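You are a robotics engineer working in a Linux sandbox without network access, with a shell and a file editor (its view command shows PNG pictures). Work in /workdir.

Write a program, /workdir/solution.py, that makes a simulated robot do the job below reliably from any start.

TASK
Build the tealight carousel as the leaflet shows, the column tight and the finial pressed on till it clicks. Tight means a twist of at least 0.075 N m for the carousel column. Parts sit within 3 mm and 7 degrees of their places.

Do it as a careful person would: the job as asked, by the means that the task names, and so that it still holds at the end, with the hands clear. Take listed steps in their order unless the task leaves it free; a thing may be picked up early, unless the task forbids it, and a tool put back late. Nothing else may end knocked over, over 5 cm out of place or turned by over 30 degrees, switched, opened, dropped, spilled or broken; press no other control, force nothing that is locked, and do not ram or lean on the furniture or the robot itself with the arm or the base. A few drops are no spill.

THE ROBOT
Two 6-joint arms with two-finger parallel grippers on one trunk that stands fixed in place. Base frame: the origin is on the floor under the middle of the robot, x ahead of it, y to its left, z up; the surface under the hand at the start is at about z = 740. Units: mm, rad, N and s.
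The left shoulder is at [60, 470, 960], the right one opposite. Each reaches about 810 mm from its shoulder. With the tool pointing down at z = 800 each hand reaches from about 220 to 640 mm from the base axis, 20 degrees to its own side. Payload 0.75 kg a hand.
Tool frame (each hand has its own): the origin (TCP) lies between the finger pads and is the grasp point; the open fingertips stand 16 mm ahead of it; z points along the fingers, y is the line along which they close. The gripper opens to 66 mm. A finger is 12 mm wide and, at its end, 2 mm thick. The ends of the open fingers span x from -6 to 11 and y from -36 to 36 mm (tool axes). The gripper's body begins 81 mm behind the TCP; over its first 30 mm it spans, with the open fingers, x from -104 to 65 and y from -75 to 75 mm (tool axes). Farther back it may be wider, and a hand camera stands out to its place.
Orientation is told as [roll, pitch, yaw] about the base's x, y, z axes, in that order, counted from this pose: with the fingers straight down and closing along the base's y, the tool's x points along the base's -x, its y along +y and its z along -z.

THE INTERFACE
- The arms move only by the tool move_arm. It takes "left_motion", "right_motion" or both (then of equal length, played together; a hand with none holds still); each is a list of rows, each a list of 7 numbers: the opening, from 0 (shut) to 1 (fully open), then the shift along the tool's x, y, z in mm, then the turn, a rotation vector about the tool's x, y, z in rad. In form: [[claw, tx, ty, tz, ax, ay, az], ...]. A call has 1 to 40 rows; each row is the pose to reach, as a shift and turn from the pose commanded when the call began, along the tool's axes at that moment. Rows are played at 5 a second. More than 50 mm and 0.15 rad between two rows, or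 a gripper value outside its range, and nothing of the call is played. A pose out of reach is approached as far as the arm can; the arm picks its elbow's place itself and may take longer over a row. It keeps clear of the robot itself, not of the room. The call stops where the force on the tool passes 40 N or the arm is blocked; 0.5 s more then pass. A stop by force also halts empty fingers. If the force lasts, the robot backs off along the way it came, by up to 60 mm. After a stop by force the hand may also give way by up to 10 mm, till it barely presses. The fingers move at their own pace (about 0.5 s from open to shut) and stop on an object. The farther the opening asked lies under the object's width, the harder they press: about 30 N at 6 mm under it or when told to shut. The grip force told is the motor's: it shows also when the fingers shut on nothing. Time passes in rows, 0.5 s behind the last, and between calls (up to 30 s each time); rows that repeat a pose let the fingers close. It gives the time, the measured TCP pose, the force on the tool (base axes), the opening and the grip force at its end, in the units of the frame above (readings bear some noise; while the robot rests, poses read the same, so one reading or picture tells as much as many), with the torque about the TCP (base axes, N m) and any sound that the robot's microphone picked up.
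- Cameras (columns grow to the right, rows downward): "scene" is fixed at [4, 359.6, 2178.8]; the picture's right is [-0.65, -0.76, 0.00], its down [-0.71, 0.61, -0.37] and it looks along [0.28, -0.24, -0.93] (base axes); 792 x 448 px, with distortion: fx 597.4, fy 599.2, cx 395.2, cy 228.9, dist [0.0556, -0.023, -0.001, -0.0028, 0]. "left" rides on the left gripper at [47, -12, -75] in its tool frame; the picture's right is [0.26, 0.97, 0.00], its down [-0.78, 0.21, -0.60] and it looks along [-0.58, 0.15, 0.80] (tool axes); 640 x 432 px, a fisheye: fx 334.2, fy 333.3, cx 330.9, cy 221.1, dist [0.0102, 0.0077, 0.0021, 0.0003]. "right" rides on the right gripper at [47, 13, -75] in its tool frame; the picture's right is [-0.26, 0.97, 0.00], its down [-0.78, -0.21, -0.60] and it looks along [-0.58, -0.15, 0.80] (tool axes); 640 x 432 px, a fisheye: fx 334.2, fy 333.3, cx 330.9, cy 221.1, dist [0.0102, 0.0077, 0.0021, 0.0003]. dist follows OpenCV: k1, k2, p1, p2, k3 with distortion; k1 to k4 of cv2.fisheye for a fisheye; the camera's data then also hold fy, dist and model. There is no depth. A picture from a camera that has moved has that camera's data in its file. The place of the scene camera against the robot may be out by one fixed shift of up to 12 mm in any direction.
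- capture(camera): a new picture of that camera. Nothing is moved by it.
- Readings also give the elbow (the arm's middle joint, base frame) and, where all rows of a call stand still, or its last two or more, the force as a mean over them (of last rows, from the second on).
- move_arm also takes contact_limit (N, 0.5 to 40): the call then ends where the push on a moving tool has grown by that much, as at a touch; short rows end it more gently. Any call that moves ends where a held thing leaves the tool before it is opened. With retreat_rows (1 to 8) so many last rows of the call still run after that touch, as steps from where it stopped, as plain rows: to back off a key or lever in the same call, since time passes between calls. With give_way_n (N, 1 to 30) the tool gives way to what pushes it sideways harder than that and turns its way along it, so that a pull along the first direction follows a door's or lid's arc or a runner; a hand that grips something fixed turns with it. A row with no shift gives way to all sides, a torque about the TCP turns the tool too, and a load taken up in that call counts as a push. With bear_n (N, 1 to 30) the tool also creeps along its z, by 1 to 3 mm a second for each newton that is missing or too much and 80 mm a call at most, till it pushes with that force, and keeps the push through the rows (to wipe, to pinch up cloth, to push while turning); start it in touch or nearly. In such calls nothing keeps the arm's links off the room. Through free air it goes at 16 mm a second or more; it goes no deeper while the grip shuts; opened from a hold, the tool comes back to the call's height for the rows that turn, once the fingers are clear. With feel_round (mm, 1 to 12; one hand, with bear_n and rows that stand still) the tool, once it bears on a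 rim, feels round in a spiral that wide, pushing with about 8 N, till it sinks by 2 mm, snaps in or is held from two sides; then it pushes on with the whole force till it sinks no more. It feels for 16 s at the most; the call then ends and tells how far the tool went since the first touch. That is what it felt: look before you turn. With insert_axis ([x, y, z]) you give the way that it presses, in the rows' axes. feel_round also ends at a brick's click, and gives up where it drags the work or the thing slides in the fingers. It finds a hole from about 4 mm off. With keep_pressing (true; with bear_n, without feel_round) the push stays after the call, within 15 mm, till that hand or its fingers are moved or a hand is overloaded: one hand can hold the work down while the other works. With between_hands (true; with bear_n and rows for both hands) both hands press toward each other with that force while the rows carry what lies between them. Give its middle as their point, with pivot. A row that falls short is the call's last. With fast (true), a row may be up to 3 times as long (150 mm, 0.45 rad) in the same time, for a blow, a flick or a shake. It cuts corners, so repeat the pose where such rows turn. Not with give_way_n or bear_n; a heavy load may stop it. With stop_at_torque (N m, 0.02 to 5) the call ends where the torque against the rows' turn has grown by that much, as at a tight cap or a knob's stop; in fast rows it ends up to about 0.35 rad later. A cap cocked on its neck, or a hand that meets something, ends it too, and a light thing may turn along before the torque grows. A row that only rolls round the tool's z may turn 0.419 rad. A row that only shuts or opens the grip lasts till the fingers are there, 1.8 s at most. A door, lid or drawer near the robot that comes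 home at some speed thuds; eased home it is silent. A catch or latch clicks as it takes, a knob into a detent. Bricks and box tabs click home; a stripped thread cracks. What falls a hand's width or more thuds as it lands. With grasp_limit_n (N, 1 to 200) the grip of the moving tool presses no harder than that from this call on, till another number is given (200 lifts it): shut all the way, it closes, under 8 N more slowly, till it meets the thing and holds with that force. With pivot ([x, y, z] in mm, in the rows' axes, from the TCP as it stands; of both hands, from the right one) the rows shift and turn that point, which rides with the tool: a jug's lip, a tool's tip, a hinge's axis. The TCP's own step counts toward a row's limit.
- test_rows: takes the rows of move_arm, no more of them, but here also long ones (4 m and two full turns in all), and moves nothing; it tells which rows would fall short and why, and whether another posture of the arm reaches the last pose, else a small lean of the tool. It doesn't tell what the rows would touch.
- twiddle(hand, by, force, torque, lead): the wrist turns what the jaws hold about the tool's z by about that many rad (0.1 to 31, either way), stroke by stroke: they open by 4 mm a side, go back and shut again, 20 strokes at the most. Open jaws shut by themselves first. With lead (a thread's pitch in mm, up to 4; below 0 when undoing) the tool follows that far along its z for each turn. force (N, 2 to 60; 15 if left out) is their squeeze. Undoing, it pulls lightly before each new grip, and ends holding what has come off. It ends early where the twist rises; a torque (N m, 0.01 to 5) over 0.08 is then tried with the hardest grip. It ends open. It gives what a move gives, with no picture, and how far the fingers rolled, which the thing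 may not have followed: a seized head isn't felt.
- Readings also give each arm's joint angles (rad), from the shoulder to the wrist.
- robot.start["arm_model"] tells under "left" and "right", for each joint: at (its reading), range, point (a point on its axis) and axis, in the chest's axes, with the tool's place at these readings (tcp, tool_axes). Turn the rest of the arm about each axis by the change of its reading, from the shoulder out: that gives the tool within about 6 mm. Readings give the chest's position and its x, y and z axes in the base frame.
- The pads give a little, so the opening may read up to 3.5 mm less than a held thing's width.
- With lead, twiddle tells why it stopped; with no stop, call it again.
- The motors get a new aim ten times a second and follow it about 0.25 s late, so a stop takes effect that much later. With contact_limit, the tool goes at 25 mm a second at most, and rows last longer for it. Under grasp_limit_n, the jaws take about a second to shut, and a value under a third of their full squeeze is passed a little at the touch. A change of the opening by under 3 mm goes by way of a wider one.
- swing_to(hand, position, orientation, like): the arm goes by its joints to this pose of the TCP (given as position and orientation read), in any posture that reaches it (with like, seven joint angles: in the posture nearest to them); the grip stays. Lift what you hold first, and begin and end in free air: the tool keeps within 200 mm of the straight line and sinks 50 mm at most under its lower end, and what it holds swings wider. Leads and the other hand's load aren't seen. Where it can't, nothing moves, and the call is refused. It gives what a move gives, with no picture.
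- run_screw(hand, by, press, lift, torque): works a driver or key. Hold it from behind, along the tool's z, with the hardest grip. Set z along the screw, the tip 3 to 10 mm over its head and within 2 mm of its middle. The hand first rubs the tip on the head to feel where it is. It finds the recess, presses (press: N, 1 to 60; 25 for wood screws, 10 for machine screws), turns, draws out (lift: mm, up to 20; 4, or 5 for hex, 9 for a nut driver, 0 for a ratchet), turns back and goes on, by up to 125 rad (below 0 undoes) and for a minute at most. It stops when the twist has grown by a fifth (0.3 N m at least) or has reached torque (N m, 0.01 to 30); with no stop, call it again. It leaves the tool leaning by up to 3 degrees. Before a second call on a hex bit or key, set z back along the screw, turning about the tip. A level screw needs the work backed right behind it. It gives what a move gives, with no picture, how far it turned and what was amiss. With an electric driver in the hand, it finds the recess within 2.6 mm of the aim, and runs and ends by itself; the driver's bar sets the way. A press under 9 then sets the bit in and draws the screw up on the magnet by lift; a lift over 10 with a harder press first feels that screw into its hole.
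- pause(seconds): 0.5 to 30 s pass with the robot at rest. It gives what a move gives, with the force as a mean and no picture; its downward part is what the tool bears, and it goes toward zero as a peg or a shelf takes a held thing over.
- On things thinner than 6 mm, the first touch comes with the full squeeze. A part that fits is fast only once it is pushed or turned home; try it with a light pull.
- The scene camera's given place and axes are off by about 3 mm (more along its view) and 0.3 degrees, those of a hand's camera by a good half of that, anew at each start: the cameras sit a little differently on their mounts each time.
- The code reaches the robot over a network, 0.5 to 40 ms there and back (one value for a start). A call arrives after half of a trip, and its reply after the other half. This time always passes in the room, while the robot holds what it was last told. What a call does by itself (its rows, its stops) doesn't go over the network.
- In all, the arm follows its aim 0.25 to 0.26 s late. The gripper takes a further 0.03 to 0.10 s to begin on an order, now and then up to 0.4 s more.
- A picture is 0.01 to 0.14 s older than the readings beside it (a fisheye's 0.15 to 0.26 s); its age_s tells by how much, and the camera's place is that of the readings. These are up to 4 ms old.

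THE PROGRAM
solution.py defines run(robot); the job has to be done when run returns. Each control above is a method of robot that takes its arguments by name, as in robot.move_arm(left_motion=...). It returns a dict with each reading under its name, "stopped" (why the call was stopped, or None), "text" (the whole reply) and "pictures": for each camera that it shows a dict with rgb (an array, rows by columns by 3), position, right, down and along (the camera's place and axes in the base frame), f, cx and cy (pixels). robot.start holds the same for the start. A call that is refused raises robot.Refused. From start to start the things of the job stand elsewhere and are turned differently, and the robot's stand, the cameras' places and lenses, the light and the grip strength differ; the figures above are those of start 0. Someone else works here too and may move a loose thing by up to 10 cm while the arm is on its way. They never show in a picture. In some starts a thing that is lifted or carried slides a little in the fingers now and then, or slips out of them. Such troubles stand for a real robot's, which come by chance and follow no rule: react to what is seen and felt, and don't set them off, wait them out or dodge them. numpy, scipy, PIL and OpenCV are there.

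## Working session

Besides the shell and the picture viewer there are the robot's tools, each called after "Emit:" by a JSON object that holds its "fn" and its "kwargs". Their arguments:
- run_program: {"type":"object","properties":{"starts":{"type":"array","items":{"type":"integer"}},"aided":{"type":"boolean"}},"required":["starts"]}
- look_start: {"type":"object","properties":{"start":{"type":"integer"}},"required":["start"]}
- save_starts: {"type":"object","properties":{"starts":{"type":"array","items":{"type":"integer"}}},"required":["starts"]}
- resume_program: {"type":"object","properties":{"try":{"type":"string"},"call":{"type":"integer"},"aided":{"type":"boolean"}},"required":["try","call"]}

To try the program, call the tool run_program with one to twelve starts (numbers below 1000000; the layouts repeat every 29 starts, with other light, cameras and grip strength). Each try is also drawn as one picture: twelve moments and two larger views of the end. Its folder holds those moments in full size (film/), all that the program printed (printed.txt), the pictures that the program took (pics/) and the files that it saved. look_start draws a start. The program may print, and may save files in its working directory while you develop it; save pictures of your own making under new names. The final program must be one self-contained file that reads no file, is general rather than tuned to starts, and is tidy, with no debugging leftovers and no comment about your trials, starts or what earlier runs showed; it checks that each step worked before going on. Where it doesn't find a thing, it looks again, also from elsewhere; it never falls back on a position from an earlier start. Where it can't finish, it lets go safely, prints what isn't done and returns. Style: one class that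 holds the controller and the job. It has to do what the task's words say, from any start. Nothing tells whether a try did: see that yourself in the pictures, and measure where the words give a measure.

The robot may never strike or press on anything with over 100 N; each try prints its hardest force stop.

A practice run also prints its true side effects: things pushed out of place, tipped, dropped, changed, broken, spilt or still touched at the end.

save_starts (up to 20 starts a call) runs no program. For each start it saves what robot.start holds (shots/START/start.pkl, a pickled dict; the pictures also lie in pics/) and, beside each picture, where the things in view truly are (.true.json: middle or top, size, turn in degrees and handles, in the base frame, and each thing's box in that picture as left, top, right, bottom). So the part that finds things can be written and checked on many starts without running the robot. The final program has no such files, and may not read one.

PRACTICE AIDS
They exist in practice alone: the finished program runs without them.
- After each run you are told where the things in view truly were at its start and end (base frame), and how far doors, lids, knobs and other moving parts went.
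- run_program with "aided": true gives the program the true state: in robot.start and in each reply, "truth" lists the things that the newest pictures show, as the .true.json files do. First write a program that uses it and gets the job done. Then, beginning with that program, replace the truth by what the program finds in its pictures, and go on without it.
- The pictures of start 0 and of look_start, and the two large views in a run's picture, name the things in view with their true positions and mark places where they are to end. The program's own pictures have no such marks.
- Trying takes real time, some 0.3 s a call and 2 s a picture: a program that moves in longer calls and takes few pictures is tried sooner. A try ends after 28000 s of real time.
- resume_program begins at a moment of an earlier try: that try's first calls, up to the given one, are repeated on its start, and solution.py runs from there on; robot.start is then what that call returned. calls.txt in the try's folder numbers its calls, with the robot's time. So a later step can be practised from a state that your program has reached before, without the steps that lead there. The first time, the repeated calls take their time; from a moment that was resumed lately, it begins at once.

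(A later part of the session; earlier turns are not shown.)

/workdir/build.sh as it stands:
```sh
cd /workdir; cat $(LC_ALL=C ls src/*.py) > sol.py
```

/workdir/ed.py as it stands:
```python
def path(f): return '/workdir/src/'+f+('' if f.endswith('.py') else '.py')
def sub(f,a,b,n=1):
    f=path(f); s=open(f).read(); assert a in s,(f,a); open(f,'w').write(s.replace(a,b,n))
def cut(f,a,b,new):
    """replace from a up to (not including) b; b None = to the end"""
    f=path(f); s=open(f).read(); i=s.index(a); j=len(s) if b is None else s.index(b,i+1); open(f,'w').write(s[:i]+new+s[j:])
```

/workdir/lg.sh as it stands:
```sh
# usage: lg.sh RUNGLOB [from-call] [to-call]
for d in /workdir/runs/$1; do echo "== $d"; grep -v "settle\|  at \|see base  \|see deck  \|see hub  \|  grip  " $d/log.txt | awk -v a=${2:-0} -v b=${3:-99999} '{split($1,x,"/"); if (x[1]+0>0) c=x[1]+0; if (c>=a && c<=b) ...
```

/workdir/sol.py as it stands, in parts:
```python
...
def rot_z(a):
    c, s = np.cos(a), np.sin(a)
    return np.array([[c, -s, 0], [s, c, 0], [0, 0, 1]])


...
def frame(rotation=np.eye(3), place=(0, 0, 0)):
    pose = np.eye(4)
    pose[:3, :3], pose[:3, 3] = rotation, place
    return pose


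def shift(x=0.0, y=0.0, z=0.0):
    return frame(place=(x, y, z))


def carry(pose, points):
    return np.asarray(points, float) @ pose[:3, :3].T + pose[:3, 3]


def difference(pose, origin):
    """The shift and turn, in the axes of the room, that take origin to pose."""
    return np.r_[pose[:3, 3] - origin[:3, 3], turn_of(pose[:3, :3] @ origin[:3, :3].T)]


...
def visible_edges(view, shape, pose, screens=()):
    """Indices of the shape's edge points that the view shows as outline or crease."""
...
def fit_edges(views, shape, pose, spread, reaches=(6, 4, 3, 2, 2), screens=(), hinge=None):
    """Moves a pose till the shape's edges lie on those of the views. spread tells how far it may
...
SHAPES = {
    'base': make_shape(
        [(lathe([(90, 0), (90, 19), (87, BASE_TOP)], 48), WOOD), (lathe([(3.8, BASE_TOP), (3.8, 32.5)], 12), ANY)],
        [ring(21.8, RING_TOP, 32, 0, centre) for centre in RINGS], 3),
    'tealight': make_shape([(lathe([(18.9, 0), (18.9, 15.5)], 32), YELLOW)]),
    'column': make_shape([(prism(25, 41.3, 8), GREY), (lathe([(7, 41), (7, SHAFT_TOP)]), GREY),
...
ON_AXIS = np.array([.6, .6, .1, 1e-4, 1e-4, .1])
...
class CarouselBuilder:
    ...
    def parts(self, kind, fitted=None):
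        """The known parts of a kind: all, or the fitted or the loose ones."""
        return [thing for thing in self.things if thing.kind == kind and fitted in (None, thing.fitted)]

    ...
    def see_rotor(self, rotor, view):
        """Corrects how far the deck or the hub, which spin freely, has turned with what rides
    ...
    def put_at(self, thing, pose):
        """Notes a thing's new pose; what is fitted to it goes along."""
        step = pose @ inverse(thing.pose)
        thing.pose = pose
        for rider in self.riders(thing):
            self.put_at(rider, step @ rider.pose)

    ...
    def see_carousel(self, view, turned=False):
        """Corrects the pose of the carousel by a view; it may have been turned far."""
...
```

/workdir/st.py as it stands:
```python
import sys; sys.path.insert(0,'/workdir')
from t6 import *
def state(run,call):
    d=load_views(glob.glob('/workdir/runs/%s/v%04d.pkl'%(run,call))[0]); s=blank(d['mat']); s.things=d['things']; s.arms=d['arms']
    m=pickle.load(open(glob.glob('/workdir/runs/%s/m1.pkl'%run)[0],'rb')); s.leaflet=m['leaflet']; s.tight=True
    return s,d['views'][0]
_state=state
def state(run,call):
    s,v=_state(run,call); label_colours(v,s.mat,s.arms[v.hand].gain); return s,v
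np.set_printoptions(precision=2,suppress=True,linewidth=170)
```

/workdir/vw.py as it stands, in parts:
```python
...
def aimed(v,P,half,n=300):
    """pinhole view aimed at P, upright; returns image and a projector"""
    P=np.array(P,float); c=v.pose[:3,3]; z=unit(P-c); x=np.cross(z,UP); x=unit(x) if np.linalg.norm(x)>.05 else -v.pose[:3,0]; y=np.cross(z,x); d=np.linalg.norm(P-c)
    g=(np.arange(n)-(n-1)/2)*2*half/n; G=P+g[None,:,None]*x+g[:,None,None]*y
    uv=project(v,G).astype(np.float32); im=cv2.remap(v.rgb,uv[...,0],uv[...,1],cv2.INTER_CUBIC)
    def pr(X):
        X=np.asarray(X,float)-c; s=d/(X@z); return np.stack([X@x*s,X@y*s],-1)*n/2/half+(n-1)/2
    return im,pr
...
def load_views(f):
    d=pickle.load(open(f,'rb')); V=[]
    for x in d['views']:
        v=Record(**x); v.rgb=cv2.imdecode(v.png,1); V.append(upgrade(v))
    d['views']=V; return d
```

```bash
cd /workdir && cp sol.py good_042.py && python3 - <<'E'
from ed import sub
sub('cf_find','''        """Corrects how far the deck or the hub, which spin freely, has turned with what rides
        on it, if the view shows it."""
        shape, riders = SHAPES[rotor.kind], self.riders(rotor)
        screens = self.screens(rotor, *riders)
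        turn = max((fit_edges([view], shape, rotor.pose @ frame(rot_z(turn)), ON_AXIS, (5, 3, 2), screens)
                    for turn in np.radians([0, -10, 10, -20, 20, 30])), key=lambda option: option[1])[0]
''','''        """Corrects how far the deck or the hub, which spin freely on the column, has turned with
        what rides on it, if the view shows it."""
        shape, riders = SHAPES[rotor.kind], self.riders(rotor)
        screens = self.screens(rotor, *riders)
        centred = shift(*(self.parts('column')[0].pose - rotor.pose)[:2, 3]) @ rotor.pose
        turn = max((fit_edges([view], shape, pose @ frame(rot_z(turn)), ON_AXIS, reaches, screens)
                    for pose, reaches in ((centred, (8, 5, 3, 2)), (rotor.pose, (5, 3, 2)))
                    for turn in np.radians([0, -10, 10, -20, 20, 30])), key=lambda option: option[1])[0]
''')
sub('cf_find','''        before = rotor.pose
        self.put_at(rotor, steps[merits.argmax()] @ before)
''','''        self.put_at(rotor, steps[merits.argmax()] @ rotor.pose)
''')
sub('cf_find','''            self.put_at(rotor, before)

    def riders''','''            self.put_at(rotor, centred)

    def riders''')
E
sh build.sh; cat > t21.py <<'E'
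from st import *
import collections,importlib
old=importlib.import_module('good_042')
rows=[]
for f in sorted(glob.glob('runs/%s/v[01]*.pkl'%sys.argv[1])):
    run,call=f.split('/')[1],int(f[-8:-4])
    if call<330: continue
    d=load_views(f); v=d['views'][0]
    if not any(t.kind=='deck' and t.fitted for t in d['things']): continue
    s,v=state(run,call); s.nudged_rotors=set()
    if np.linalg.norm(v.pose[:3,3]-s.parts('deck')[0].pose[:3,3])>300: continue
    try: s.see_carousel(v)
    except Exception as e: continue
    for kind in ('deck','hub'):
        for r in s.parts(kind,True):
            if (kind=='deck' and s.parts('hub',True)): continue
            p0=r.pose; out=[]
            for cls in (old.CarouselBuilder,CarouselBuilder):
                s.put_at(r,p0); cls.see_rotor(s,r,v)
                j=fit_edges([v],SHAPES[kind],r.pose,ON_AXIS/100,(2,),s.screens(r))
                out+=[j[1],np.degrees(difference(r.pose,p0)[5]),np.linalg.norm((r.pose-s.parts('column')[0].pose)[:2,3])]
            s.put_at(r,p0); rows.append(out)
            if abs(out[0]-out[3])>.1 or abs(out[1]-out[4])>3 or out[5]>2.5: print(run,call,kind,'n',j[2],np.array(out))
rows=np.array(rows); print(len(rows),'mean',np.abs(rows).mean(0),'max off',rows[:,[2,5]].max(0))
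E
nproc; (python3 t21.py '042_start1036' | tail -12) & (python3 t21.py '042_start102[5-9]' > /tmp/a1; tail -25 /tmp/a1) & (python3 t21.py '042_start103[0-5]' > /tmp/a2; tail -25 /tmp/a2); wait
```

```text
2
042_start1036 1709 hub n 128 [ 0.12  0.    5.13  1.   -0.37  0.49]
042_start1036 1750 hub n 199 [ 0.16  0.    5.13  0.48 -2.18  0.6 ]
042_start1036 1756 hub n 220 [ 0.12  0.    5.15  0.38 -0.34  0.65]
042_start1036 1776 hub n 221 [0.06 0.   5.15 0.37 0.37 0.18]
042_start1036 1780 hub n 239 [0.35 0.33 5.25 0.97 0.6  0.33]
042_start1036 1784 hub n 201 [0.16 0.   5.25 0.49 0.05 0.33]
042_start1036 1790 hub n 223 [ 0.11  0.    5.16  0.34 -0.09  0.22]
042_start1036 1810 hub n 225 [0.11 0.   5.16 0.36 0.35 0.29]
042_start1036 1814 hub n 239 [0.31 0.94 5.16 1.   0.73 0.28]
042_start1036 1818 hub n 205 [ 0.1   0.    5.24  0.51 -7.16  0.42]
042_start1036 1824 hub n 224 [ 0.11  0.    5.04  0.36 -0.12  0.25]
128 mean [0.24 1.24 4.21 0.71 1.76 0.57] max off [5.6  2.77]
042_start1028 434 deck n 5 [1.   0.   0.75 0.8  0.   0.  ]
042_start1029 672 hub n 19 [0.53 0.   1.01 0.16 0.   0.  ]
042_start1029 681 hub n 1 [0.   0.   1.01 1.   0.   0.  ]
257 mean [0.6  0.43 0.64 0.6  0.43 0.47] max off [1.81 1.81]
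042_start1032 531 hub n 276 [  0.45  -0.08   0.01   0.47 -17.8    1.38]
313 mean [0.59 0.57 0.61 0.59 0.62 0.46] max off [1.29 1.38]
```

```bash
cd /workdir && cat > t22.py <<'E'
from st import *
import importlib,vw
old=importlib.import_module('good_042')
ims=[]
for a in sys.argv[1:]:
    run,call=a.split(':'); s,v=state(run,int(call)); s.nudged_rotors=set(); s.see_carousel(v)
    r=s.parts('hub',True)[0]; p0=r.pose; sh=SHAPES['hub']
    for cls in (old.CarouselBuilder,CarouselBuilder):
        s.put_at(r,p0); cls.see_rotor(s,r,v)
        im,pr=vw.aimed(v,carry(r.pose,sh.middle),50,420)
        for u in pr(carry(r.pose,sh.points[visible_edges(v,sh,r.pose,s.screens(r))])): cv2.circle(im,(int(u[0]*16),int(u[1]*16)),12,(0,0,255),-1,cv2.LINE_AA,4)
        ims.append(im[:,:,::-1])
cv2.imwrite('v/a.png',np.hstack(ims))
E
python3 t22.py 042_start1032:531 042_start1036:1818; sh lg.sh 042_start1032 515 560
```

```text
== /workdir/runs/042_start1032
524/738s   pressed left 0.0 30.2(1.0;-2) 27.5(1.3;-3) 25.7(0.9;-1) 19.3(0.4;1) 10.7(0.4;0) 3.8(0.4;1) 0.0(0.6;2) -0.1(0.6;4) 0.0(0.0;6)
528/742s   SEAT hub [ 0.1  0.  -0.1 -0.1 -0.1 -0.1] t0.96 a0.98 s0.96 n265 [o105]
528/742s MARK m12 ['vane'] try 0
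528/742s PICK vane left lean 12 w7 cost 4.0 open 21 [456. 106. 762.] roll -2 
531/752s   see vane  [ 0.9 -0.4 -0.4 -2.1 -2.9  0.3] t0.72 a0.71 s0.76 n157 [o106]
553/782s   pressed left 0.4 15.6(0.8;-0) 13.2(0.7;-1) 9.3(0.8;-2) 3.2(1.4;-1) 0.8(0.4;-0) 0.5(0.4;2) 0.4(0.0;5)
557/786s   SEAT vane [-0.2  0.1 -0.8 -3.  -2.7 -0.3] t0.79 a0.81 s0.83 n120 [o117]
557/786s MARK m13 ['vane'] try 0
557/786s PICK vane right lean 90 w13 cost 30.8 open 18 [ 394. -176.  756.] roll -70 relay
560/809s   see vane NO [-0.6 -0.6 -0.7  2.3 -1.2 -0.7] t0.30 a0.40 s0.25 n162 [o118]
```

View /workdir/v/a.png

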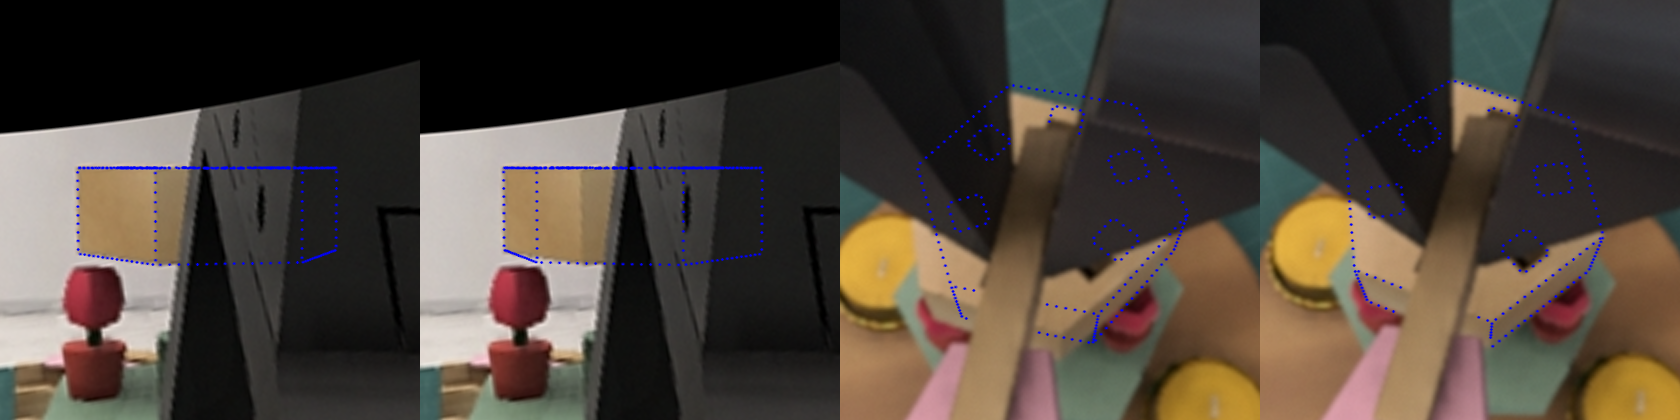

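```bash
cd /workdir && python3 - <<'E'
from ed import sub
sub('cf_find','''                    for turn in np.radians([0, -10, 10, -20, 20, 30])), key=lambda option: option[1])[0]
''','''                    for turn in np.radians([0, -10, 10, -20, 20, 30])),
                   key=lambda option: option[1] - .1 * abs(difference(option[0], rotor.pose)[5]))[0]
''')
E
sh build.sh; W=200 sh lg.sh 042_start1032 557 680 | grep -v "MARK\|SEAT"; grep -n "TROUBLE" -B7 -A6 runs/042_start1026/log.txt | cut -c1-200
```

```text
== /workdir/runs/042_start1032
557/786s PICK vane right lean 90 w13 cost 30.8 open 18 [ 394. -176.  756.] roll -70 relay
560/809s   see vane NO [-0.6 -0.6 -0.7  2.3 -1.2 -0.7] t0.30 a0.40 s0.25 n162 [o118]
565/819s  find vane 2 0.88 [ 382. -172.  761.] [ -33.   11. -121.] [o119]
565/819s TROUBLE Trouble('the vane is no longer there')
565/819s PICK vane right lean 12 w7 cost 9.3 open 12 [ 382. -172.  761.] roll -33 
568/827s   see vane  [-0.   0.   0.2  0.2 -0.4 -0. ] t0.77 a0.79 s0.79 n154 [o120]
590/856s   pressed left 0.1 15.9(0.8;0) 14.0(0.8;0) 10.6(0.1;-1) 2.2(0.7;-1) 1.7(0.7;0) 0.3(0.5;0) 0.2(0.1;3) 0.1(0.5;5)
594/860s PICK vane left lean 12 w7 cost 4.8 open 21 [487. 399. 754.] roll -31 
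597/868s   see vane  [-0.2  0.3 -0.4 -0.3 -0.4 -0.1] t0.75 a0.82 s0.71 n189 [o132]
620/900s   pressed left 0.5 14.9(0.5;-1) 13.8(0.5;0) 10.4(0.5;-0) 3.0(0.9;0) 0.8(0.7;1) 0.6(0.6;2) 0.5(0.1;5)
624/904s PICK vane right lean 12 w7 cost 5.2 open 21 [ 355. -291.  762.] roll -28 
628/919s   see vane  [ 0.  -0.1 -0.1 -0.4  0.3 -0. ] t0.80 a0.81 s0.84 n154 [o144]
652/948s   pressed left 0.4 15.0(1.0;-2) 13.0(0.7;-1) 10.4(0.4;-1) 3.7(0.3;1) 1.0(0.8;-0) 0.8(0.7;2) 0.7(0.1;3) 0.4(0.3;6)
656/952s PICK vane left lean 12 w7 cost 12.0 open 21 [307. 281. 752.] roll -40 
659/962s   see vane  [ 0.1  0.1 -0.1 -1.1 -0.5 -0.2] t0.74 a0.76 s0.76 n197 [o156]
673/977s TROUBLE Trouble('the vane cannot be fitted as it is held')
673/977s  lay down
117-402/641s   see base  [-0.  -0.  -0.   0.  -0.   0.7] t0.90 a0.89 s0.96 n122 [o52]
118-402/641s MARK m7 ['deck'] try 0
119-402/641s PICK deck left lean 48 w25 cost 4.7 open 39 [687. 241. 747.] roll 10 
120-405/653s   see deck  [ 0.6 -0.1  0.1 -0.1 -0.4 -0.3] t0.76 a0.92 s0.64 n312 [o53]
121-408/657s    settle 2 -0.0 0.6 turn [-0.6  0.4  0. ] trim [0.1 0.7]
122-414/664s    settle 6 -0.5 0.3 turn [-0.6  0.2 -0.2] trim [2.  2.1]
123-414/664s   at [ 0.  -0.5 -0.5  0.6 -0.2  0.2]
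124:416/666s TROUBLE Trouble('the deck has slipped')
125-422/680s  find deck 2 0.83 [694. 241. 746.] [ 8.  5. 56.] [o54]
126-422/680s MARK m8 ['deck'] try 1
127-422/680s PICK deck left lean 36 w25 cost 5.4 open 39 [694. 241. 746.] roll 8 
128-424/684s   see deck  [ 0.1 -0.   0.2  0.2 -0.3  0. ] t0.81 a0.90 s0.75 n327 [o55]
129-429/690s    settle 4 0.4 1.5 turn [0.5 0.7 0.6] trim [0.6 0.4]
130-433/695s    settle 4 0.4 0.5 turn [0.7 0.4 0.6] trim [ 0.5 -0.5]
--
177-519/810s   see deck  [-0. -0.  0. -0.  0. -0.] t0.87 a0.95 s0.84 n180 [o84]
178-519/810s   SEAT tulip [ 0.4 -0.1  0.6 -0.2  0.1  0.3] t0.80 a0.86 s0.81 n86 [o85]
179-519/810s MARK m11 ['tulip'] try 0
180-519/810s PICK tulip right lean 24 w15 cost 8.1 open 29 [ 695. -333.  740.] roll -0 
181-521/815s   see tulip  [-0.1 -0.2  0.   0.   0.   0.3] t0.79 a0.81 s0.83 n105 [o86]
182-526/821s    settle 4 1.8 2.8 turn [-0.3 -0.1  0.1] trim [-1.2 -1.7]
183-533/828s    settle 7 2.4 2.7 turn [-0.9  0.7  0.1] trim [-1.2 -4.2]
184:534/830s TROUBLE Trouble('the fingers do not get round the tulip')
185-534/830s MARK m12 ['tulip'] try 1
186-534/830s PICK tulip right lean 24 w15 cost 11.1 open 29 [ 695. -333.  740.] roll 0 
187-536/833s   see tulip  [-0.  -0.1  0.  -0.   0.  -0.1] t0.78 a0.81 s0.81 n105 [o87]
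188-539/836s    settle 2 0.1 0.8 turn [-0.   0.   0.2] trim [-0.1 -3.6]
189-542/841s    settle 3 -0.6 1.2 turn [-0.1 -0.  -0.1] trim [-2.3 -2.4]
190-542/841s   at [-0.2  1.1 -0.7  0.1  0.   0.1]
```

Emit:
{"fn": "run_program", "kwargs": {"starts": [1036,1037,1038,1039,1040,1041,1042,1043,1044,1045,1046,1047]}}

```text
start 1036: the program ran to its end; ended at 1359 s after 841 calls; force stops 0; side effects: none; picture: runs/043_start1036/film.png
truly, at the start (base frame, mm): beeswax tealight middle [270.0, 87.0, 754.0], turned 58.0 degrees; beeswax tealight middle [492.0, -212.0, 756.0], turned -42.0 degrees; beeswax tealight middle [370.0, 73.0, 756.0], turned 24.0 degrees; beeswax tealight middle [307.0, -317.0, 756.0], turned -57.0 degrees; carousel base middle [529.0, 16.0, 764.0], turned 89.0 degrees; green deck middle [435.0, 428.0, 757.0], turned 17.0 degrees; wooden tulip middle [650.0, -368.0, 759.0], turned 120.0 degrees; wooden tulip middle [604.0, -158.0, 767.0], turned -86.0 degrees; vane hub middle [748.0, -251.0, 750.0], turned 59.0 degrees; card vane middle [517.0, 291.0, 762.0], turned -10.0 degrees; card vane middle [405.0, 255.0, 769.0], turned 0.0 degrees; card vane middle [353.0, 173.0, 759.0], turned -18.0 degrees; card vane middle [405.0, -195.0, 769.0], turned 0.0 degrees; card vane middle [366.0, -437.0, 750.0], turned -157.0 degrees; card vane middle [493.0, -280.0, 762.0], turned 2.0 degrees; carousel column middle [569.0, 150.0, 808.0], turned -90.0 degrees
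truly, at the end (base frame, mm): beeswax tealight middle [429.0, 14.0, 778.0], turned 136.0 degrees; beeswax tealight middle [397.0, -69.0, 778.0], turned -161.0 degrees; beeswax tealight middle [345.0, 47.0, 778.0], turned 52.0 degrees; beeswax tealight middle [312.0, -37.0, 778.0], turned -67.0 degrees; carousel base middle [370.0, -11.0, 764.0], turned 69.0 degrees; green deck middle [370.0, -12.0, 827.0], turned -139.0 degrees; wooden tulip middle [350.0, -29.0, 837.0], turned 149.0 degrees; wooden tulip middle [365.0, 15.0, 837.0], turned 10.0 degrees; vane hub middle [370.0, -11.0, 870.0], turned 37.0 degrees; card vane middle [425.0, -35.0, 881.0], turned -23.0 degrees; card vane middle [363.0, 48.0, 881.0], turned 97.0 degrees; card vane middle [315.0, 12.0, 881.0], turned 157.0 degrees; card vane middle [377.0, -71.0, 881.0], turned -83.0 degrees; card vane middle [418.0, 24.0, 881.0], turned 37.0 degrees; card vane middle [322.0, -47.0, 881.0], turned -143.0 degrees; carousel column middle [370.0, -11.0, 830.0], turned -130.0 degrees
The carousel is built.
end 841 1359s cpu 181 {'base': 1, 'tealight': 4, 'column': 1, 'deck': 1, 'tulip': 3, 'hub': 1, 'vane': 6, 'finial': 1}

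start 1037: the program ran to its end; ended at 1123 s after 762 calls; force stops 0; side effects: none; picture: runs/043_start1037/film.png
truly, at the start (base frame, mm): beeswax tealight middle [315.0, 259.0, 756.0], turned -15.0 degrees; beeswax tealight middle [291.0, 32.0, 756.0], turned -152.0 degrees; beeswax tealight middle [342.0, -129.0, 756.0], turned 49.0 degrees; beeswax tealight middle [299.0, 139.0, 756.0], turned -45.0 degrees; carousel base middle [507.0, 22.0, 764.0], turned 97.0 degrees; green deck middle [554.0, 245.0, 761.0], turned -90.0 degrees; wooden tulip middle [307.0, -345.0, 767.0], turned 1.0 degrees; wooden tulip middle [492.0, -243.0, 767.0], turned -13.0 degrees; wooden tulip middle [641.0, -274.0, 759.0], turned -115.0 degrees; vane hub middle [597.0, -181.0, 758.0], turned -161.0 degrees; card vane middle [358.0, 398.0, 751.0], turned -142.0 degrees; card vane middle [405.0, 255.0, 769.0], turned 0.0 degrees; card vane middle [405.0, 195.0, 769.0], turned 0.0 degrees; card vane middle [458.0, -144.0, 762.0], turned -35.0 degrees; card vane middle [422.0, -406.0, 748.0], turned 177.0 degrees; card vane middle [597.0, -396.0, 748.0], turned -167.0 degrees
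truly, at the end (base frame, mm): beeswax tealight middle [417.0, -34.0, 778.0], turned -95.0 degrees; beeswax tealight middle [410.0, 55.0, 778.0], turned -9.0 degrees; beeswax tealight middle [328.0, -40.0, 778.0], turned 44.0 degrees; beeswax tealight middle [321.0, 49.0, 778.0], turned -37.0 degrees; carousel base middle [369.0, 7.0, 764.0], turned 94.0 degrees; green deck middle [368.0, 8.0, 827.0], turned -124.0 degrees; wooden tulip middle [395.0, 6.0, 837.0], turned 64.0 degrees; wooden tulip middle [356.0, 32.0, 837.0], turned -15.0 degrees; vane hub middle [368.0, 8.0, 870.0], turned -167.0 degrees; card vane middle [327.0, 51.0, 881.0], turned 133.0 degrees; card vane middle [427.0, 21.0, 881.0], turned 13.0 degrees; card vane middle [385.0, 65.0, 881.0], turned 73.0 degrees; card vane middle [310.0, -6.0, 881.0], turned -167.0 degrees; card vane middle [351.0, -50.0, 881.0], turned -107.0 degrees; card vane middle [409.0, -36.0, 881.0], turned -47.0 degrees; carousel column middle [369.0, 7.0, 830.0], turned -77.0 degrees
The carousel is built.
end 762 1124s cpu 130 {'base': 1, 'tealight': 4, 'column': 1, 'deck': 1, 'tulip': 3, 'hub': 1, 'vane': 6, 'finial': 1}

start 1038: the program ran to its end; ended at 1421 s after 871 calls; force stops 0; side effects: none; picture: runs/043_start1038/film.png
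truly, at the start (base frame, mm): beeswax tealight middle [282.0, 18.0, 756.0], turned -121.0 degrees; beeswax tealight middle [300.0, 239.0, 756.0], turned -162.0 degrees; beeswax tealight middle [330.0, -381.0, 756.0], turned 69.0 degrees; beeswax tealight middle [274.0, -156.0, 755.0], turned -58.0 degrees; carousel base middle [484.0, -50.0, 764.0], turned -90.0 degrees; green deck middle [451.0, 143.0, 761.0], turned -91.0 degrees; wooden tulip middle [522.0, -325.0, 767.0], turned -179.0 degrees; wooden tulip middle [621.0, -253.0, 767.0], turned 142.0 degrees; wooden tulip middle [417.0, -299.0, 767.0], turned -118.0 degrees; vane hub middle [508.0, -505.0, 750.0], turned 37.0 degrees; card vane middle [495.0, 317.0, 752.0], turned -100.0 degrees; card vane middle [313.0, 117.0, 757.0], turned 3.0 degrees; card vane middle [592.0, 268.0, 762.0], turned -165.0 degrees; card vane middle [321.0, -253.0, 762.0], turned -76.0 degrees; card vane middle [443.0, -193.0, 762.0], turned 36.0 degrees; card vane middle [663.0, -335.0, 747.0], turned -112.0 degrees
truly, at the end (base frame, mm): beeswax tealight middle [300.0, -55.0, 778.0], turned -118.0 degrees; beeswax tealight middle [321.0, 32.0, 778.0], turned -164.0 degrees; beeswax tealight middle [388.0, -75.0, 778.0], turned -15.0 degrees; beeswax tealight middle [409.0, 12.0, 778.0], turned -159.0 degrees; carousel base middle [355.0, -22.0, 764.0], turned -103.0 degrees; green deck middle [354.0, -22.0, 827.0], turned -50.0 degrees; wooden tulip middle [328.0, -26.0, 837.0], turned 172.0 degrees; wooden tulip middle [364.0, 4.0, 837.0], turned -173.0 degrees; wooden tulip middle [372.0, -42.0, 837.0], turned -24.0 degrees; vane hub middle [354.0, -22.0, 870.0], turned -3.0 degrees; card vane middle [387.0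, 28.0, 881.0], turned 57.0 degrees; card vane middle [327.0, 32.0, 881.0], turned 117.0 degrees; card vane middle [381.0, -75.0, 881.0], turned -63.0 degrees; card vane middle [294.0, -19.0, 881.0], turned 177.0 degrees; card vane middle [322.0, -72.0, 881.0], turned -123.0 degrees; card vane middle [414.0, -25.0, 881.0], turned -3.0 degrees
The carousel is built.
end 871 1421s cpu 211 {'base': 1, 'tealight': 4, 'column': 1, 'deck': 1, 'tulip': 3, 'hub': 1, 'vane': 6, 'finial': 1}

start 1039: the program ran to its end; ended at 1364 s after 856 calls; force stops 0; side effects: none; picture: runs/043_start1039/film.png
truly, at the start (base frame, mm): beeswax tealight middle [343.0, -179.0, 756.0], turned 93.0 degrees; beeswax tealight middle [562.0, 152.0, 756.0], turned 82.0 degrees; beeswax tealight middle [374.0, -35.0, 756.0], turned -70.0 degrees; beeswax tealight middle [655.0, -189.0, 756.0], turned -178.0 degrees; carousel base middle [534.0, 0.0, 764.0], turned -90.0 degrees; green deck middle [467.0, 458.0, 753.0], turned 119.0 degrees; wooden tulip middle [715.0, -345.0, 759.0], turned 81.0 degrees; wooden tulip middle [699.0, -313.0, 759.0], turned -84.0 degrees; wooden tulip middle [540.0, -432.0, 759.0], turned 22.0 degrees; vane hub middle [547.0, -177.0, 758.0], turned 167.0 degrees; card vane middle [372.0, 204.0, 762.0], turned -94.0 degrees; card vane middle [604.0, 406.0, 751.0], turned -97.0 degrees; card vane middle [560.0, 277.0, 762.0], turned 52.0 degrees; card vane middle [455.0, -195.0, 769.0], turned 0.0 degrees; card vane middle [582.0, -320.0, 762.0], turned -88.0 degrees; card vane middle [362.0, -315.0, 761.0], turned -29.0 degrees
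truly, at the end (base frame, mm): beeswax tealight middle [349.0, -14.0, 778.0], turned 120.0 degrees; beeswax tealight middle [469.0, 30.0, 778.0], turned 8.0 degrees; beeswax tealight middle [432.0, -51.0, 778.0], turned -150.0 degrees; beeswax tealight middle [387.0, 68.0, 778.0], turned -161.0 degrees; carousel base middle [409.0, 8.0, 764.0], turned -115.0 degrees; green deck middle [409.0, 8.0, 827.0], turned -1.0 degrees; wooden tulip middle [395.0, -16.0, 837.0], turned 10.0 degrees; vane hub middle [409.0, 8.0, 870.0], turned -151.0 degrees; card vane middle [358.0, 39.0, 881.0], turned 149.0 degrees; card vane middle [460.0, -22.0, 881.0], turned -31.0 degrees; card vane middle [410.0, 68.0, 881.0], turned 89.0 degrees; card vane middle [408.0, -52.0, 881.0], turned -91.0 degrees; card vane middle [461.0, 37.0, 881.0], turned 29.0 degrees; card vane middle [357.0, -21.0, 881.0], turned -151.0 degrees; carousel column middle [409.0, 8.0, 830.0], turned -174.0 degrees; gold finial middle [409.0, 8.0, 896.0], turned 170.0 degrees
The carousel is built.
end 856 1364s cpu 184 {'base': 1, 'tealight': 4, 'column': 1, 'deck': 1, 'tulip': 3, 'hub': 1, 'vane': 6, 'finial': 1}

start 1040: the program ran to its end; ended at 1303 s after 817 calls; force stops 0; side effects: none; picture: runs/043_start1040/film.png
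truly, at the start (base frame, mm): beeswax tealight middle [309.0, -107.0, 756.0], turned 18.0 degrees; beeswax tealight middle [343.0, 107.0, 756.0], turned 9.0 degrees; beeswax tealight middle [315.0, -1.0, 756.0], turned 80.0 degrees; beeswax tealight middle [510.0, -280.0, 756.0], turned 176.0 degrees; carousel base middle [484.0, 0.0, 764.0], turned -90.0 degrees; green deck middle [487.0, 246.0, 761.0], turned 159.0 degrees; wooden tulip middle [335.0, -330.0, 767.0], turned 118.0 degrees; wooden tulip middle [620.0, -23.0, 767.0], turned -31.0 degrees; wooden tulip middle [640.0, -265.0, 759.0], turned -175.0 degrees; vane hub middle [491.0, -364.0, 758.0], turned -167.0 degrees; card vane middle [424.0, 398.0, 751.0], turned 144.0 degrees; card vane middle [307.0, 191.0, 760.0], turned 8.0 degrees; card vane middle [478.0, 129.0, 762.0], turned 177.0 degrees; card vane middle [290.0, -213.0, 753.0], turned -124.0 degrees; card vane middle [453.0, -192.0, 762.0], turned 68.0 degrees; card vane middle [629.0, -389.0, 751.0], turned -79.0 degrees
truly, at the end (base frame, mm): beeswax tealight middle [329.0, -45.0, 778.0], turned 21.0 degrees; beeswax tealight middle [344.0, 44.0, 778.0], turned 40.0 degrees; beeswax tealight middle [433.0, 28.0, 778.0], turned 87.0 degrees; beeswax tealight middle [417.0, -60.0, 778.0], turned 112.0 degrees; carousel base middle [381.0, -8.0, 764.0], turned -100.0 degrees; green deck middle [381.0, -9.0, 827.0], turned 21.0 degrees; wooden tulip middle [377.0, -35.0, 837.0], turned 173.0 degrees; wooden tulip middle [406.0, 2.0, 837.0], turned 44.0 degrees; wooden tulip middle [359.0, 9.0, 837.0], turned 164.0 degrees; vane hub middle [381.0, -8.0, 870.0], turned -13.0 degrees; card vane middle [322.0, 5.0, 881.0], turned 167.0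 degrees; card vane middle [421.0, 36.0, 881.0], turned 47.0 degrees; card vane middle [363.0, 49.0, 881.0], turned 107.0 degrees; card vane middle [340.0, -52.0, 881.0], turned -133.0 degrees; card vane middle [398.0, -65.0, 881.0], turned -73.0 degrees; card vane middle [439.0, -22.0, 881.0], turned -13.0 degrees
The carousel is built.
end 817 1303s cpu 190 {'base': 1, 'tealight': 4, 'column': 1, 'deck': 1, 'tulip': 3, 'hub': 1, 'vane': 6, 'finial': 1}

start 1041: the program ran to its end; ended at 1331 s after 840 calls; force stops 0; side effects: none; picture: runs/043_start1041/film.png
truly, at the start (base frame, mm): beeswax tealight middle [496.0, -185.0, 756.0], turned -17.0 degrees; beeswax tealight middle [363.0, -79.0, 756.0], turned -89.0 degrees; beeswax tealight middle [319.0, 209.0, 754.0], turned -61.0 degrees; beeswax tealight middle [368.0, -378.0, 756.0], turned 96.0 degrees; carousel base middle [534.0, -50.0, 764.0], turned -90.0 degrees; green deck middle [683.0, 316.0, 760.0], turned -22.0 degrees; wooden tulip middle [703.0, -405.0, 759.0], turned -77.0 degrees; wooden tulip middle [607.0, -478.0, 759.0], turned 161.0 degrees; wooden tulip middle [598.0, -445.0, 759.0], turned 143.0 degrees; vane hub middle [553.0, -342.0, 758.0], turned -39.0 degrees; card vane middle [430.0, 339.0, 752.0], turned -170.0 degrees; card vane middle [421.0, 93.0, 762.0], turned 4.0 degrees; card vane middle [577.0, 392.0, 747.0], turned 61.0 degrees; card vane middle [604.0, -227.0, 762.0], turned 124.0 degrees; card vane middle [350.0, -270.0, 762.0], turned 74.0 degrees; card vane middle [470.0, -369.0, 762.0], turned -95.0 degrees
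truly, at the end (base frame, mm): beeswax tealight middle [454.0, 41.0, 778.0], turned 42.0 degrees; beeswax tealight middle [454.0, -48.0, 778.0], turned -168.0 degrees; beeswax tealight middle [363.0, 41.0, 778.0], turned -58.0 degrees; beeswax tealight middle [364.0, -48.0, 778.0], turned 75.0 degrees; carousel base middle [409.0, -4.0, 764.0], turned -90.0 degrees; green deck middle [409.0, -4.0, 827.0], turned -28.0 degrees; wooden tulip middle [408.0, 23.0, 837.0], turned 18.0 degrees; wooden tulip middle [386.0, -19.0, 837.0], turned -151.0 degrees; vane hub middle [409.0, -4.0, 870.0], turned -42.0 degrees; card vane middle [364.0, 36.0, 881.0], turned 138.0 degrees; card vane middle [454.0, -44.0, 881.0], turned -42.0 degrees; card vane middle [421.0, 55.0, 881.0], turned 78.0 degrees; card vane middle [352.0, -23.0, 881.0], turned -162.0 degrees; card vane middle [397.0, -62.0, 881.0], turned -102.0 degrees; card vane middle [466.0, 15.0, 881.0], turned 18.0 degrees; carousel column middle [409.0, -4.0, 830.0], turned -140.0 degrees
The carousel is built.
end 840 1331s cpu 183 {'base': 1, 'tealight': 4, 'column': 1, 'deck': 1, 'tulip': 3, 'hub': 1, 'vane': 6, 'finial': 1}

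start 1042: the program ran to its end; ended at 1319 s after 832 calls; force stops 0; side effects: none; picture: runs/043_start1042/film.png
truly, at the start (base frame, mm): beeswax tealight middle [284.0, 127.0, 756.0], turned 175.0 degrees; beeswax tealight middle [330.0, -27.0, 756.0], turned 123.0 degrees; beeswax tealight middle [311.0, -357.0, 756.0], turned -16.0 degrees; beeswax tealight middle [347.0, 80.0, 756.0], turned 157.0 degrees; carousel base middle [484.0, 0.0, 764.0], turned -90.0 degrees; green deck middle [468.0, 221.0, 761.0], turned 10.0 degrees; wooden tulip middle [667.0, -237.0, 759.0], turned 82.0 degrees; wooden tulip middle [617.0, -18.0, 767.0], turned 166.0 degrees; wooden tulip middle [519.0, -298.0, 767.0], turned -108.0 degrees; vane hub middle [598.0, -192.0, 758.0], turned -179.0 degrees; card vane middle [421.0, 410.0, 748.0], turned -2.0 degrees; card vane middle [556.0, 399.0, 751.0], turned -92.0 degrees; card vane middle [302.0, 286.0, 752.0], turned -6.0 degrees; card vane middle [286.0, -264.0, 758.0], turned 85.0 degrees; card vane middle [473.0, -137.0, 762.0], turned -35.0 degrees; card vane middle [433.0, -393.0, 751.0], turned -58.0 degrees
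truly, at the end (base frame, mm): beeswax tealight middle [424.0, 30.0, 778.0], turned -98.0 degrees; beeswax tealight middle [324.0, -49.0, 778.0], turned 105.0 degrees; beeswax tealight middle [414.0, -59.0, 778.0], turned -106.0 degrees; beeswax tealight middle [334.0, 40.0, 778.0], turned 116.0 degrees; carousel base middle [374.0, -9.0, 764.0], turned -96.0 degrees; green deck middle [374.0, -9.0, 827.0], turned 32.0 degrees; wooden tulip middle [350.0, 4.0, 837.0], turned 51.0 degrees; wooden tulip middle [397.0, 5.0, 837.0], turned 163.0 degrees; wooden tulip middle [375.0, -36.0, 837.0], turned -16.0 degrees; vane hub middle [374.0, -9.0, 870.0], turned -120.0 degrees; card vane middle [344.0, 43.0, 881.0], turned 120.0 degrees; card vane middle [404.0, 43.0, 881.0], turned 60.0 degrees; card vane middle [314.0, -9.0, 881.0], turned 180.0 degrees; card vane middle [434.0, -10.0, 881.0], turned 0.0 degrees; card vane middle [403.0, -61.0, 881.0], turned -60.0 degrees; card vane middle [344.0, -61.0, 881.0], turned -120.0 degrees
The carousel is built.
end 832 1319s cpu 170 {'base': 1, 'tealight': 4, 'column': 1, 'deck': 1, 'tulip': 3, 'hub': 1, 'vane': 6, 'finial': 1}

start 1043: the program ran to its end; ended at 1113 s after 712 calls; force stops 0; side effects: none; picture: runs/043_start1043/film.png
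truly, at the start (base frame, mm): beeswax tealight middle [603.0, -110.0, 756.0], turned -48.0 degrees; beeswax tealight middle [273.0, -99.0, 755.0], turned -141.0 degrees; beeswax tealight middle [280.0, -281.0, 756.0], turned -55.0 degrees; beeswax tealight middle [295.0, -196.0, 756.0], turned -125.0 degrees; carousel base middle [465.0, -86.0, 764.0], turned -6.0 degrees; green deck middle [557.0, 313.0, 758.0], turned -62.0 degrees; wooden tulip middle [318.0, -436.0, 767.0], turned 178.0 degrees; wooden tulip middle [638.0, -443.0, 759.0], turned 73.0 degrees; wooden tulip middle [412.0, -470.0, 767.0], turned 164.0 degrees; vane hub middle [483.0, -494.0, 757.0], turned -57.0 degrees; card vane middle [524.0, 144.0, 762.0], turned 155.0 degrees; card vane middle [430.0, 234.0, 762.0], turned 90.0 degrees; card vane middle [287.0, 148.0, 752.0], turned -74.0 degrees; card vane middle [533.0, -340.0, 757.0], turned -153.0 degrees; card vane middle [405.0, -355.0, 769.0], turned 0.0 degrees; card vane middle [405.0, -415.0, 769.0], turned 0.0 degrees
truly, at the end (base frame, mm): beeswax tealight middle [424.0, 11.0, 778.0], turned -25.0 degrees; beeswax tealight middle [335.0, 27.0, 778.0], turned 133.0 degrees; beeswax tealight middle [408.0, -78.0, 778.0], turned -134.0 degrees; beeswax tealight middle [320.0, -63.0, 778.0], turned -104.0 degrees; carousel base middle [371.0, -26.0, 764.0], turned -10.0 degrees; green deck middle [371.0, -27.0, 827.0], turned 151.0 degrees; wooden tulip middle [394.0, -13.0, 837.0], turned -166.0 degrees; wooden tulip middle [347.0, -13.0, 837.0], turned 40.0 degrees; wooden tulip middle [371.0, -54.0, 837.0], turned -12.0 degrees; vane hub middle [371.0, -26.0, 870.0], turned 106.0 degrees; card vane middle [412.0, 17.0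, 881.0], turned 46.0 degrees; card vane middle [429.0, -40.0, 881.0], turned -14.0 degrees; card vane middle [354.0, 31.0, 881.0], turned 106.0 degrees; card vane middle [330.0, -70.0, 881.0], turned -134.0 degrees; card vane middle [388.0, -83.0, 881.0], turned -74.0 degrees; card vane middle [313.0, -12.0, 881.0], turned 166.0 degrees
The carousel is built.
end 712 1113s cpu 142 {'base': 1, 'tealight': 4, 'column': 1, 'deck': 1, 'tulip': 3, 'hub': 1, 'vane': 6, 'finial': 1}

start 1044: the program ran to its end; ended at 1254 s after 786 calls; force stops 0; side effects: none; picture: runs/043_start1044/film.png
truly, at the start (base frame, mm): beeswax tealight middle [293.0, 33.0, 756.0], turned 152.0 degrees; beeswax tealight middle [282.0, 170.0, 756.0], turned 135.0 degrees; beeswax tealight middle [322.0, -122.0, 756.0], turned -161.0 degrees; beeswax tealight middle [315.0, -302.0, 756.0], turned -165.0 degrees; carousel base middle [509.0, -19.0, 764.0], turned 175.0 degrees; green deck middle [293.0, 264.0, 761.0], turned -4.0 degrees; wooden tulip middle [527.0, -213.0, 767.0], turned -109.0 degrees; wooden tulip middle [299.0, -246.0, 767.0], turned 76.0 degrees; wooden tulip middle [312.0, -192.0, 767.0], turned -148.0 degrees; vane hub middle [564.0, -160.0, 758.0], turned -90.0 degrees; card vane middle [370.0, 420.0, 747.0], turned 138.0 degrees; card vane middle [405.0, 255.0, 769.0], turned 0.0 degrees; card vane middle [542.0, 413.0, 754.0], turned -13.0 degrees; card vane middle [456.0, -175.0, 762.0], turned -95.0 degrees; card vane middle [645.0, -360.0, 758.0], turned -86.0 degrees; card vane middle [517.0, -369.0, 752.0], turned -67.0 degrees
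truly, at the end (base frame, mm): beeswax tealight middle [336.0, 39.0, 778.0], turned -149.0 degrees; beeswax tealight middle [425.0, 21.0, 778.0], turned -142.0 degrees; beeswax tealight middle [406.0, -68.0, 778.0], turned 81.0 degrees; beeswax tealight middle [318.0, -49.0, 778.0], turned -117.0 degrees; carousel base middle [371.0, -14.0, 764.0], turned 168.0 degrees; green deck middle [371.0, -15.0, 827.0], turned 20.0 degrees; wooden tulip middle [349.0, 2.0, 837.0], turned -157.0 degrees; wooden tulip middle [396.0, -5.0, 837.0], turned 145.0 degrees; wooden tulip middle [366.0, -42.0, 837.0], turned -30.0 degrees; vane hub middle [371.0, -14.0, 870.0], turned -61.0 degrees; card vane middle [342.0, 38.0, 881.0], turned 119.0 degrees; card vane middle [311.0, -13.0, 881.0], turned 179.0 degrees; card vane middle [402.0, 37.0, 881.0], turned 59.0 degrees; card vane middle [340.0, -65.0, 881.0], turned -121.0 degrees; card vane middle [431.0, -16.0, 881.0], turned -1.0 degrees; card vane middle [400.0, -67.0, 881.0], turned -61.0 degrees
The carousel is built.
end 786 1254s cpu 204 {'base': 1, 'tealight': 4, 'column': 1, 'deck': 1, 'tulip': 3, 'hub': 1, 'vane': 6, 'finial': 1}

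start 1045: the program ran to its end; ended at 1303 s after 822 calls; force stops 0; side effects: none; picture: runs/043_start1045/film.png
truly, at the start (base frame, mm): beeswax tealight middle [390.0, -113.0, 756.0], turned 65.0 degrees; beeswax tealight middle [303.0, 347.0, 756.0], turned -65.0 degrees; beeswax tealight middle [534.0, -168.0, 756.0], turned -168.0 degrees; beeswax tealight middle [290.0, -100.0, 756.0], turned -22.0 degrees; carousel base middle [522.0, -5.0, 764.0], turned -178.0 degrees; green deck middle [312.0, 69.0, 761.0], turned 172.0 degrees; wooden tulip middle [340.0, -98.0, 767.0], turned -37.0 degrees; wooden tulip middle [347.0, -196.0, 767.0], turned 49.0 degrees; wooden tulip middle [620.0, -224.0, 767.0], turned -30.0 degrees; vane hub middle [300.0, -296.0, 758.0], turned 126.0 degrees; card vane middle [400.0, 360.0, 763.0], turned -143.0 degrees; card vane middle [419.0, 148.0, 762.0], turned -116.0 degrees; card vane middle [574.0, 242.0, 762.0], turned 15.0 degrees; card vane middle [417.0, -401.0, 751.0], turned -151.0 degrees; card vane middle [439.0, -210.0, 762.0], turned -2.0 degrees; card vane middle [582.0, -430.0, 747.0], turned -12.0 degrees
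truly, at the end (base frame, mm): beeswax tealight middle [314.0, -48.0, 778.0], turned 89.0 degrees; beeswax tealight middle [314.0, 42.0, 778.0], turned -96.0 degrees; beeswax tealight middle [405.0, 42.0, 778.0], turned -145.0 degrees; beeswax tealight middle [405.0, -48.0, 778.0], turned 85.0 degrees; carousel base middle [359.0, -3.0, 764.0], turned 179.0 degrees; green deck middle [359.0, -3.0, 827.0], turned -140.0 degrees; wooden tulip middle [338.0, -21.0, 837.0], turned -85.0 degrees; wooden tulip middle [354.0, 24.0, 837.0], turned 141.0 degrees; wooden tulip middle [385.0, -13.0, 837.0], turned 62.0 degrees; vane hub middle [359.0, -3.0, 870.0], turned 15.0 degrees; card vane middle [375.0, 55.0, 881.0], turned 75.0 degrees; card vane middle [317.0, 40.0, 881.0], turned 135.0 degrees; card vane middle [401.0, -45.0, 881.0], turned -45.0 degrees; card vane middle [301.0, -18.0, 881.0], turned -165.0 degrees; card vane middle [343.0, -61.0, 881.0], turned -105.0 degrees; card vane middle [417.0, 12.0, 881.0], turned 15.0 degrees
The carousel is built.
end 822 1303s cpu 174 {'base': 1, 'tealight': 4, 'column': 1, 'deck': 1, 'tulip': 3, 'hub': 1, 'vane': 6, 'finial': 1}

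start 1046: the program ran to its end; ended at 1224 s after 799 calls; force stops 0; side effects: none; picture: runs/043_start1046/film.png
truly, at the start (base frame, mm): beeswax tealight middle [393.0, 52.0, 756.0], turned -164.0 degrees; beeswax tealight middle [325.0, 254.0, 755.0], turned 124.0 degrees; beeswax tealight middle [344.0, 177.0, 756.0], turned -85.0 degrees; beeswax tealight middle [560.0, -256.0, 756.0], turned 123.0 degrees; carousel base middle [535.0, -2.0, 764.0], turned -90.0 degrees; green deck middle [632.0, 403.0, 759.0], turned 40.0 degrees; wooden tulip middle [474.0, -366.0, 767.0], turned -51.0 degrees; wooden tulip middle [567.0, -306.0, 767.0], turned 28.0 degrees; wooden tulip middle [375.0, -379.0, 767.0], turned -139.0 degrees; vane hub middle [554.0, -147.0, 758.0], turned -177.0 degrees; card vane middle [455.0, 313.0, 769.0], turned 0.0 degrees; card vane middle [466.0, 183.0, 762.0], turned 71.0 degrees; card vane middle [512.0, 377.0, 755.0], turned 168.0 degrees; card vane middle [369.0, -189.0, 760.0], turned -53.0 degrees; card vane middle [578.0, -412.0, 751.0], turned 48.0 degrees; card vane middle [376.0, -53.0, 762.0], turned 104.0 degrees
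truly, at the end (base frame, mm): beeswax tealight middle [459.0, 28.0, 778.0], turned -180.0 degrees; beeswax tealight middle [440.0, -59.0, 778.0], turned -94.0 degrees; beeswax tealight middle [370.0, 48.0, 778.0], turned -54.0 degrees; beeswax tealight middle [352.0, -40.0, 778.0], turned 24.0 degrees; carousel base middle [405.0, -6.0, 764.0], turned -102.0 degrees; green deck middle [405.0, -6.0, 827.0], turned -77.0 degrees; wooden tulip middle [411.0, -33.0, 837.0], turned -43.0 degrees; wooden tulip middle [379.0, 2.0, 837.0], turned 7.0 degrees; wooden tulip middle [425.0, 13.0, 837.0], turned -16.0 degrees; vane hub middle [405.0, -5.0, 870.0], turned 137.0 degrees; card vane middle [419.0, 53.0, 881.0], turned 77.0 degrees; card vane middle [362.0, 36.0, 881.0], turned 137.0 degrees; card vane middle [449.0, -46.0, 881.0], turned -43.0 degrees; card vane middle [348.0, -23.0, 881.0], turned -163.0 degrees; card vane middle [392.0, -63.0, 881.0], turned -103.0 degrees; card vane middle [463.0, 12.0, 881.0], turned 17.0 degrees
The carousel is built.
end 799 1224s cpu 137 {'base': 1, 'tealight': 4, 'column': 1, 'deck': 1, 'tulip': 3, 'hub': 1, 'vane': 6, 'finial': 1}

start 1047: the program ran to its end; ended at 1373 s after 834 calls; force stops 0; side effects: none; picture: runs/043_start1047/film.png
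truly, at the start (base frame, mm): beeswax tealight middle [354.0, -161.0, 756.0], turned -85.0 degrees; beeswax tealight middle [301.0, -86.0, 756.0], turned 84.0 degrees; beeswax tealight middle [299.0, -296.0, 756.0], turned -149.0 degrees; beeswax tealight middle [292.0, -158.0, 756.0], turned -123.0 degrees; carousel base middle [489.0, -117.0, 764.0], turned 8.0 degrees; green deck middle [646.0, 179.0, 759.0], turned 53.0 degrees; wooden tulip middle [513.0, -245.0, 767.0], turned -87.0 degrees; wooden tulip middle [541.0, -311.0, 767.0], turned 55.0 degrees; wooden tulip middle [367.0, -478.0, 767.0], turned 168.0 degrees; vane hub middle [616.0, -405.0, 758.0], turned 169.0 degrees; card vane middle [306.0, 126.0, 752.0], turned -23.0 degrees; card vane middle [412.0, 113.0, 765.0], turned 107.0 degrees; card vane middle [354.0, 305.0, 751.0], turned 34.0 degrees; card vane middle [426.0, -339.0, 760.0], turned 95.0 degrees; card vane middle [511.0, -517.0, 747.0], turned 172.0 degrees; card vane middle [338.0, -406.0, 755.0], turned -105.0 degrees
truly, at the end (base frame, mm): beeswax tealight middle [319.0, -86.0, 778.0], turned -52.0 degrees; beeswax tealight middle [409.0, -76.0, 778.0], turned -40.0 degrees; beeswax tealight middle [398.0, 14.0, 778.0], turned -39.0 degrees; beeswax tealight middle [308.0, 2.0, 778.0], turned -39.0 degrees; carousel base middle [359.0, -36.0, 764.0], turned 7.0 degrees; green deck middle [359.0, -37.0, 827.0], turned -7.0 degrees; wooden tulip middle [343.0, -58.0, 837.0], turned -54.0 degrees; wooden tulip middle [386.0, -40.0, 837.0], turned -162.0 degrees; wooden tulip middle [349.0, -12.0, 837.0], turned 104.0 degrees; vane hub middle [358.0, -36.0, 870.0], turned -157.0 degrees; card vane middle [406.0, -73.0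, 881.0], turned -37.0 degrees; card vane middle [311.0, 0.0, 881.0], turned 143.0 degrees; card vane middle [366.0, 23.0, 881.0], turned 83.0 degrees; card vane middle [351.0, -96.0, 881.0], turned -97.0 degrees; card vane middle [303.0, -59.0, 881.0], turned -157.0 degrees; card vane middle [414.0, -13.0, 881.0], turned 23.0 degrees
The carousel is built.
end 834 1373s cpu 183 {'base': 1, 'tealight': 4, 'column': 1, 'deck': 1, 'tulip': 3, 'hub': 1, 'vane': 6, 'finial': 1}
```

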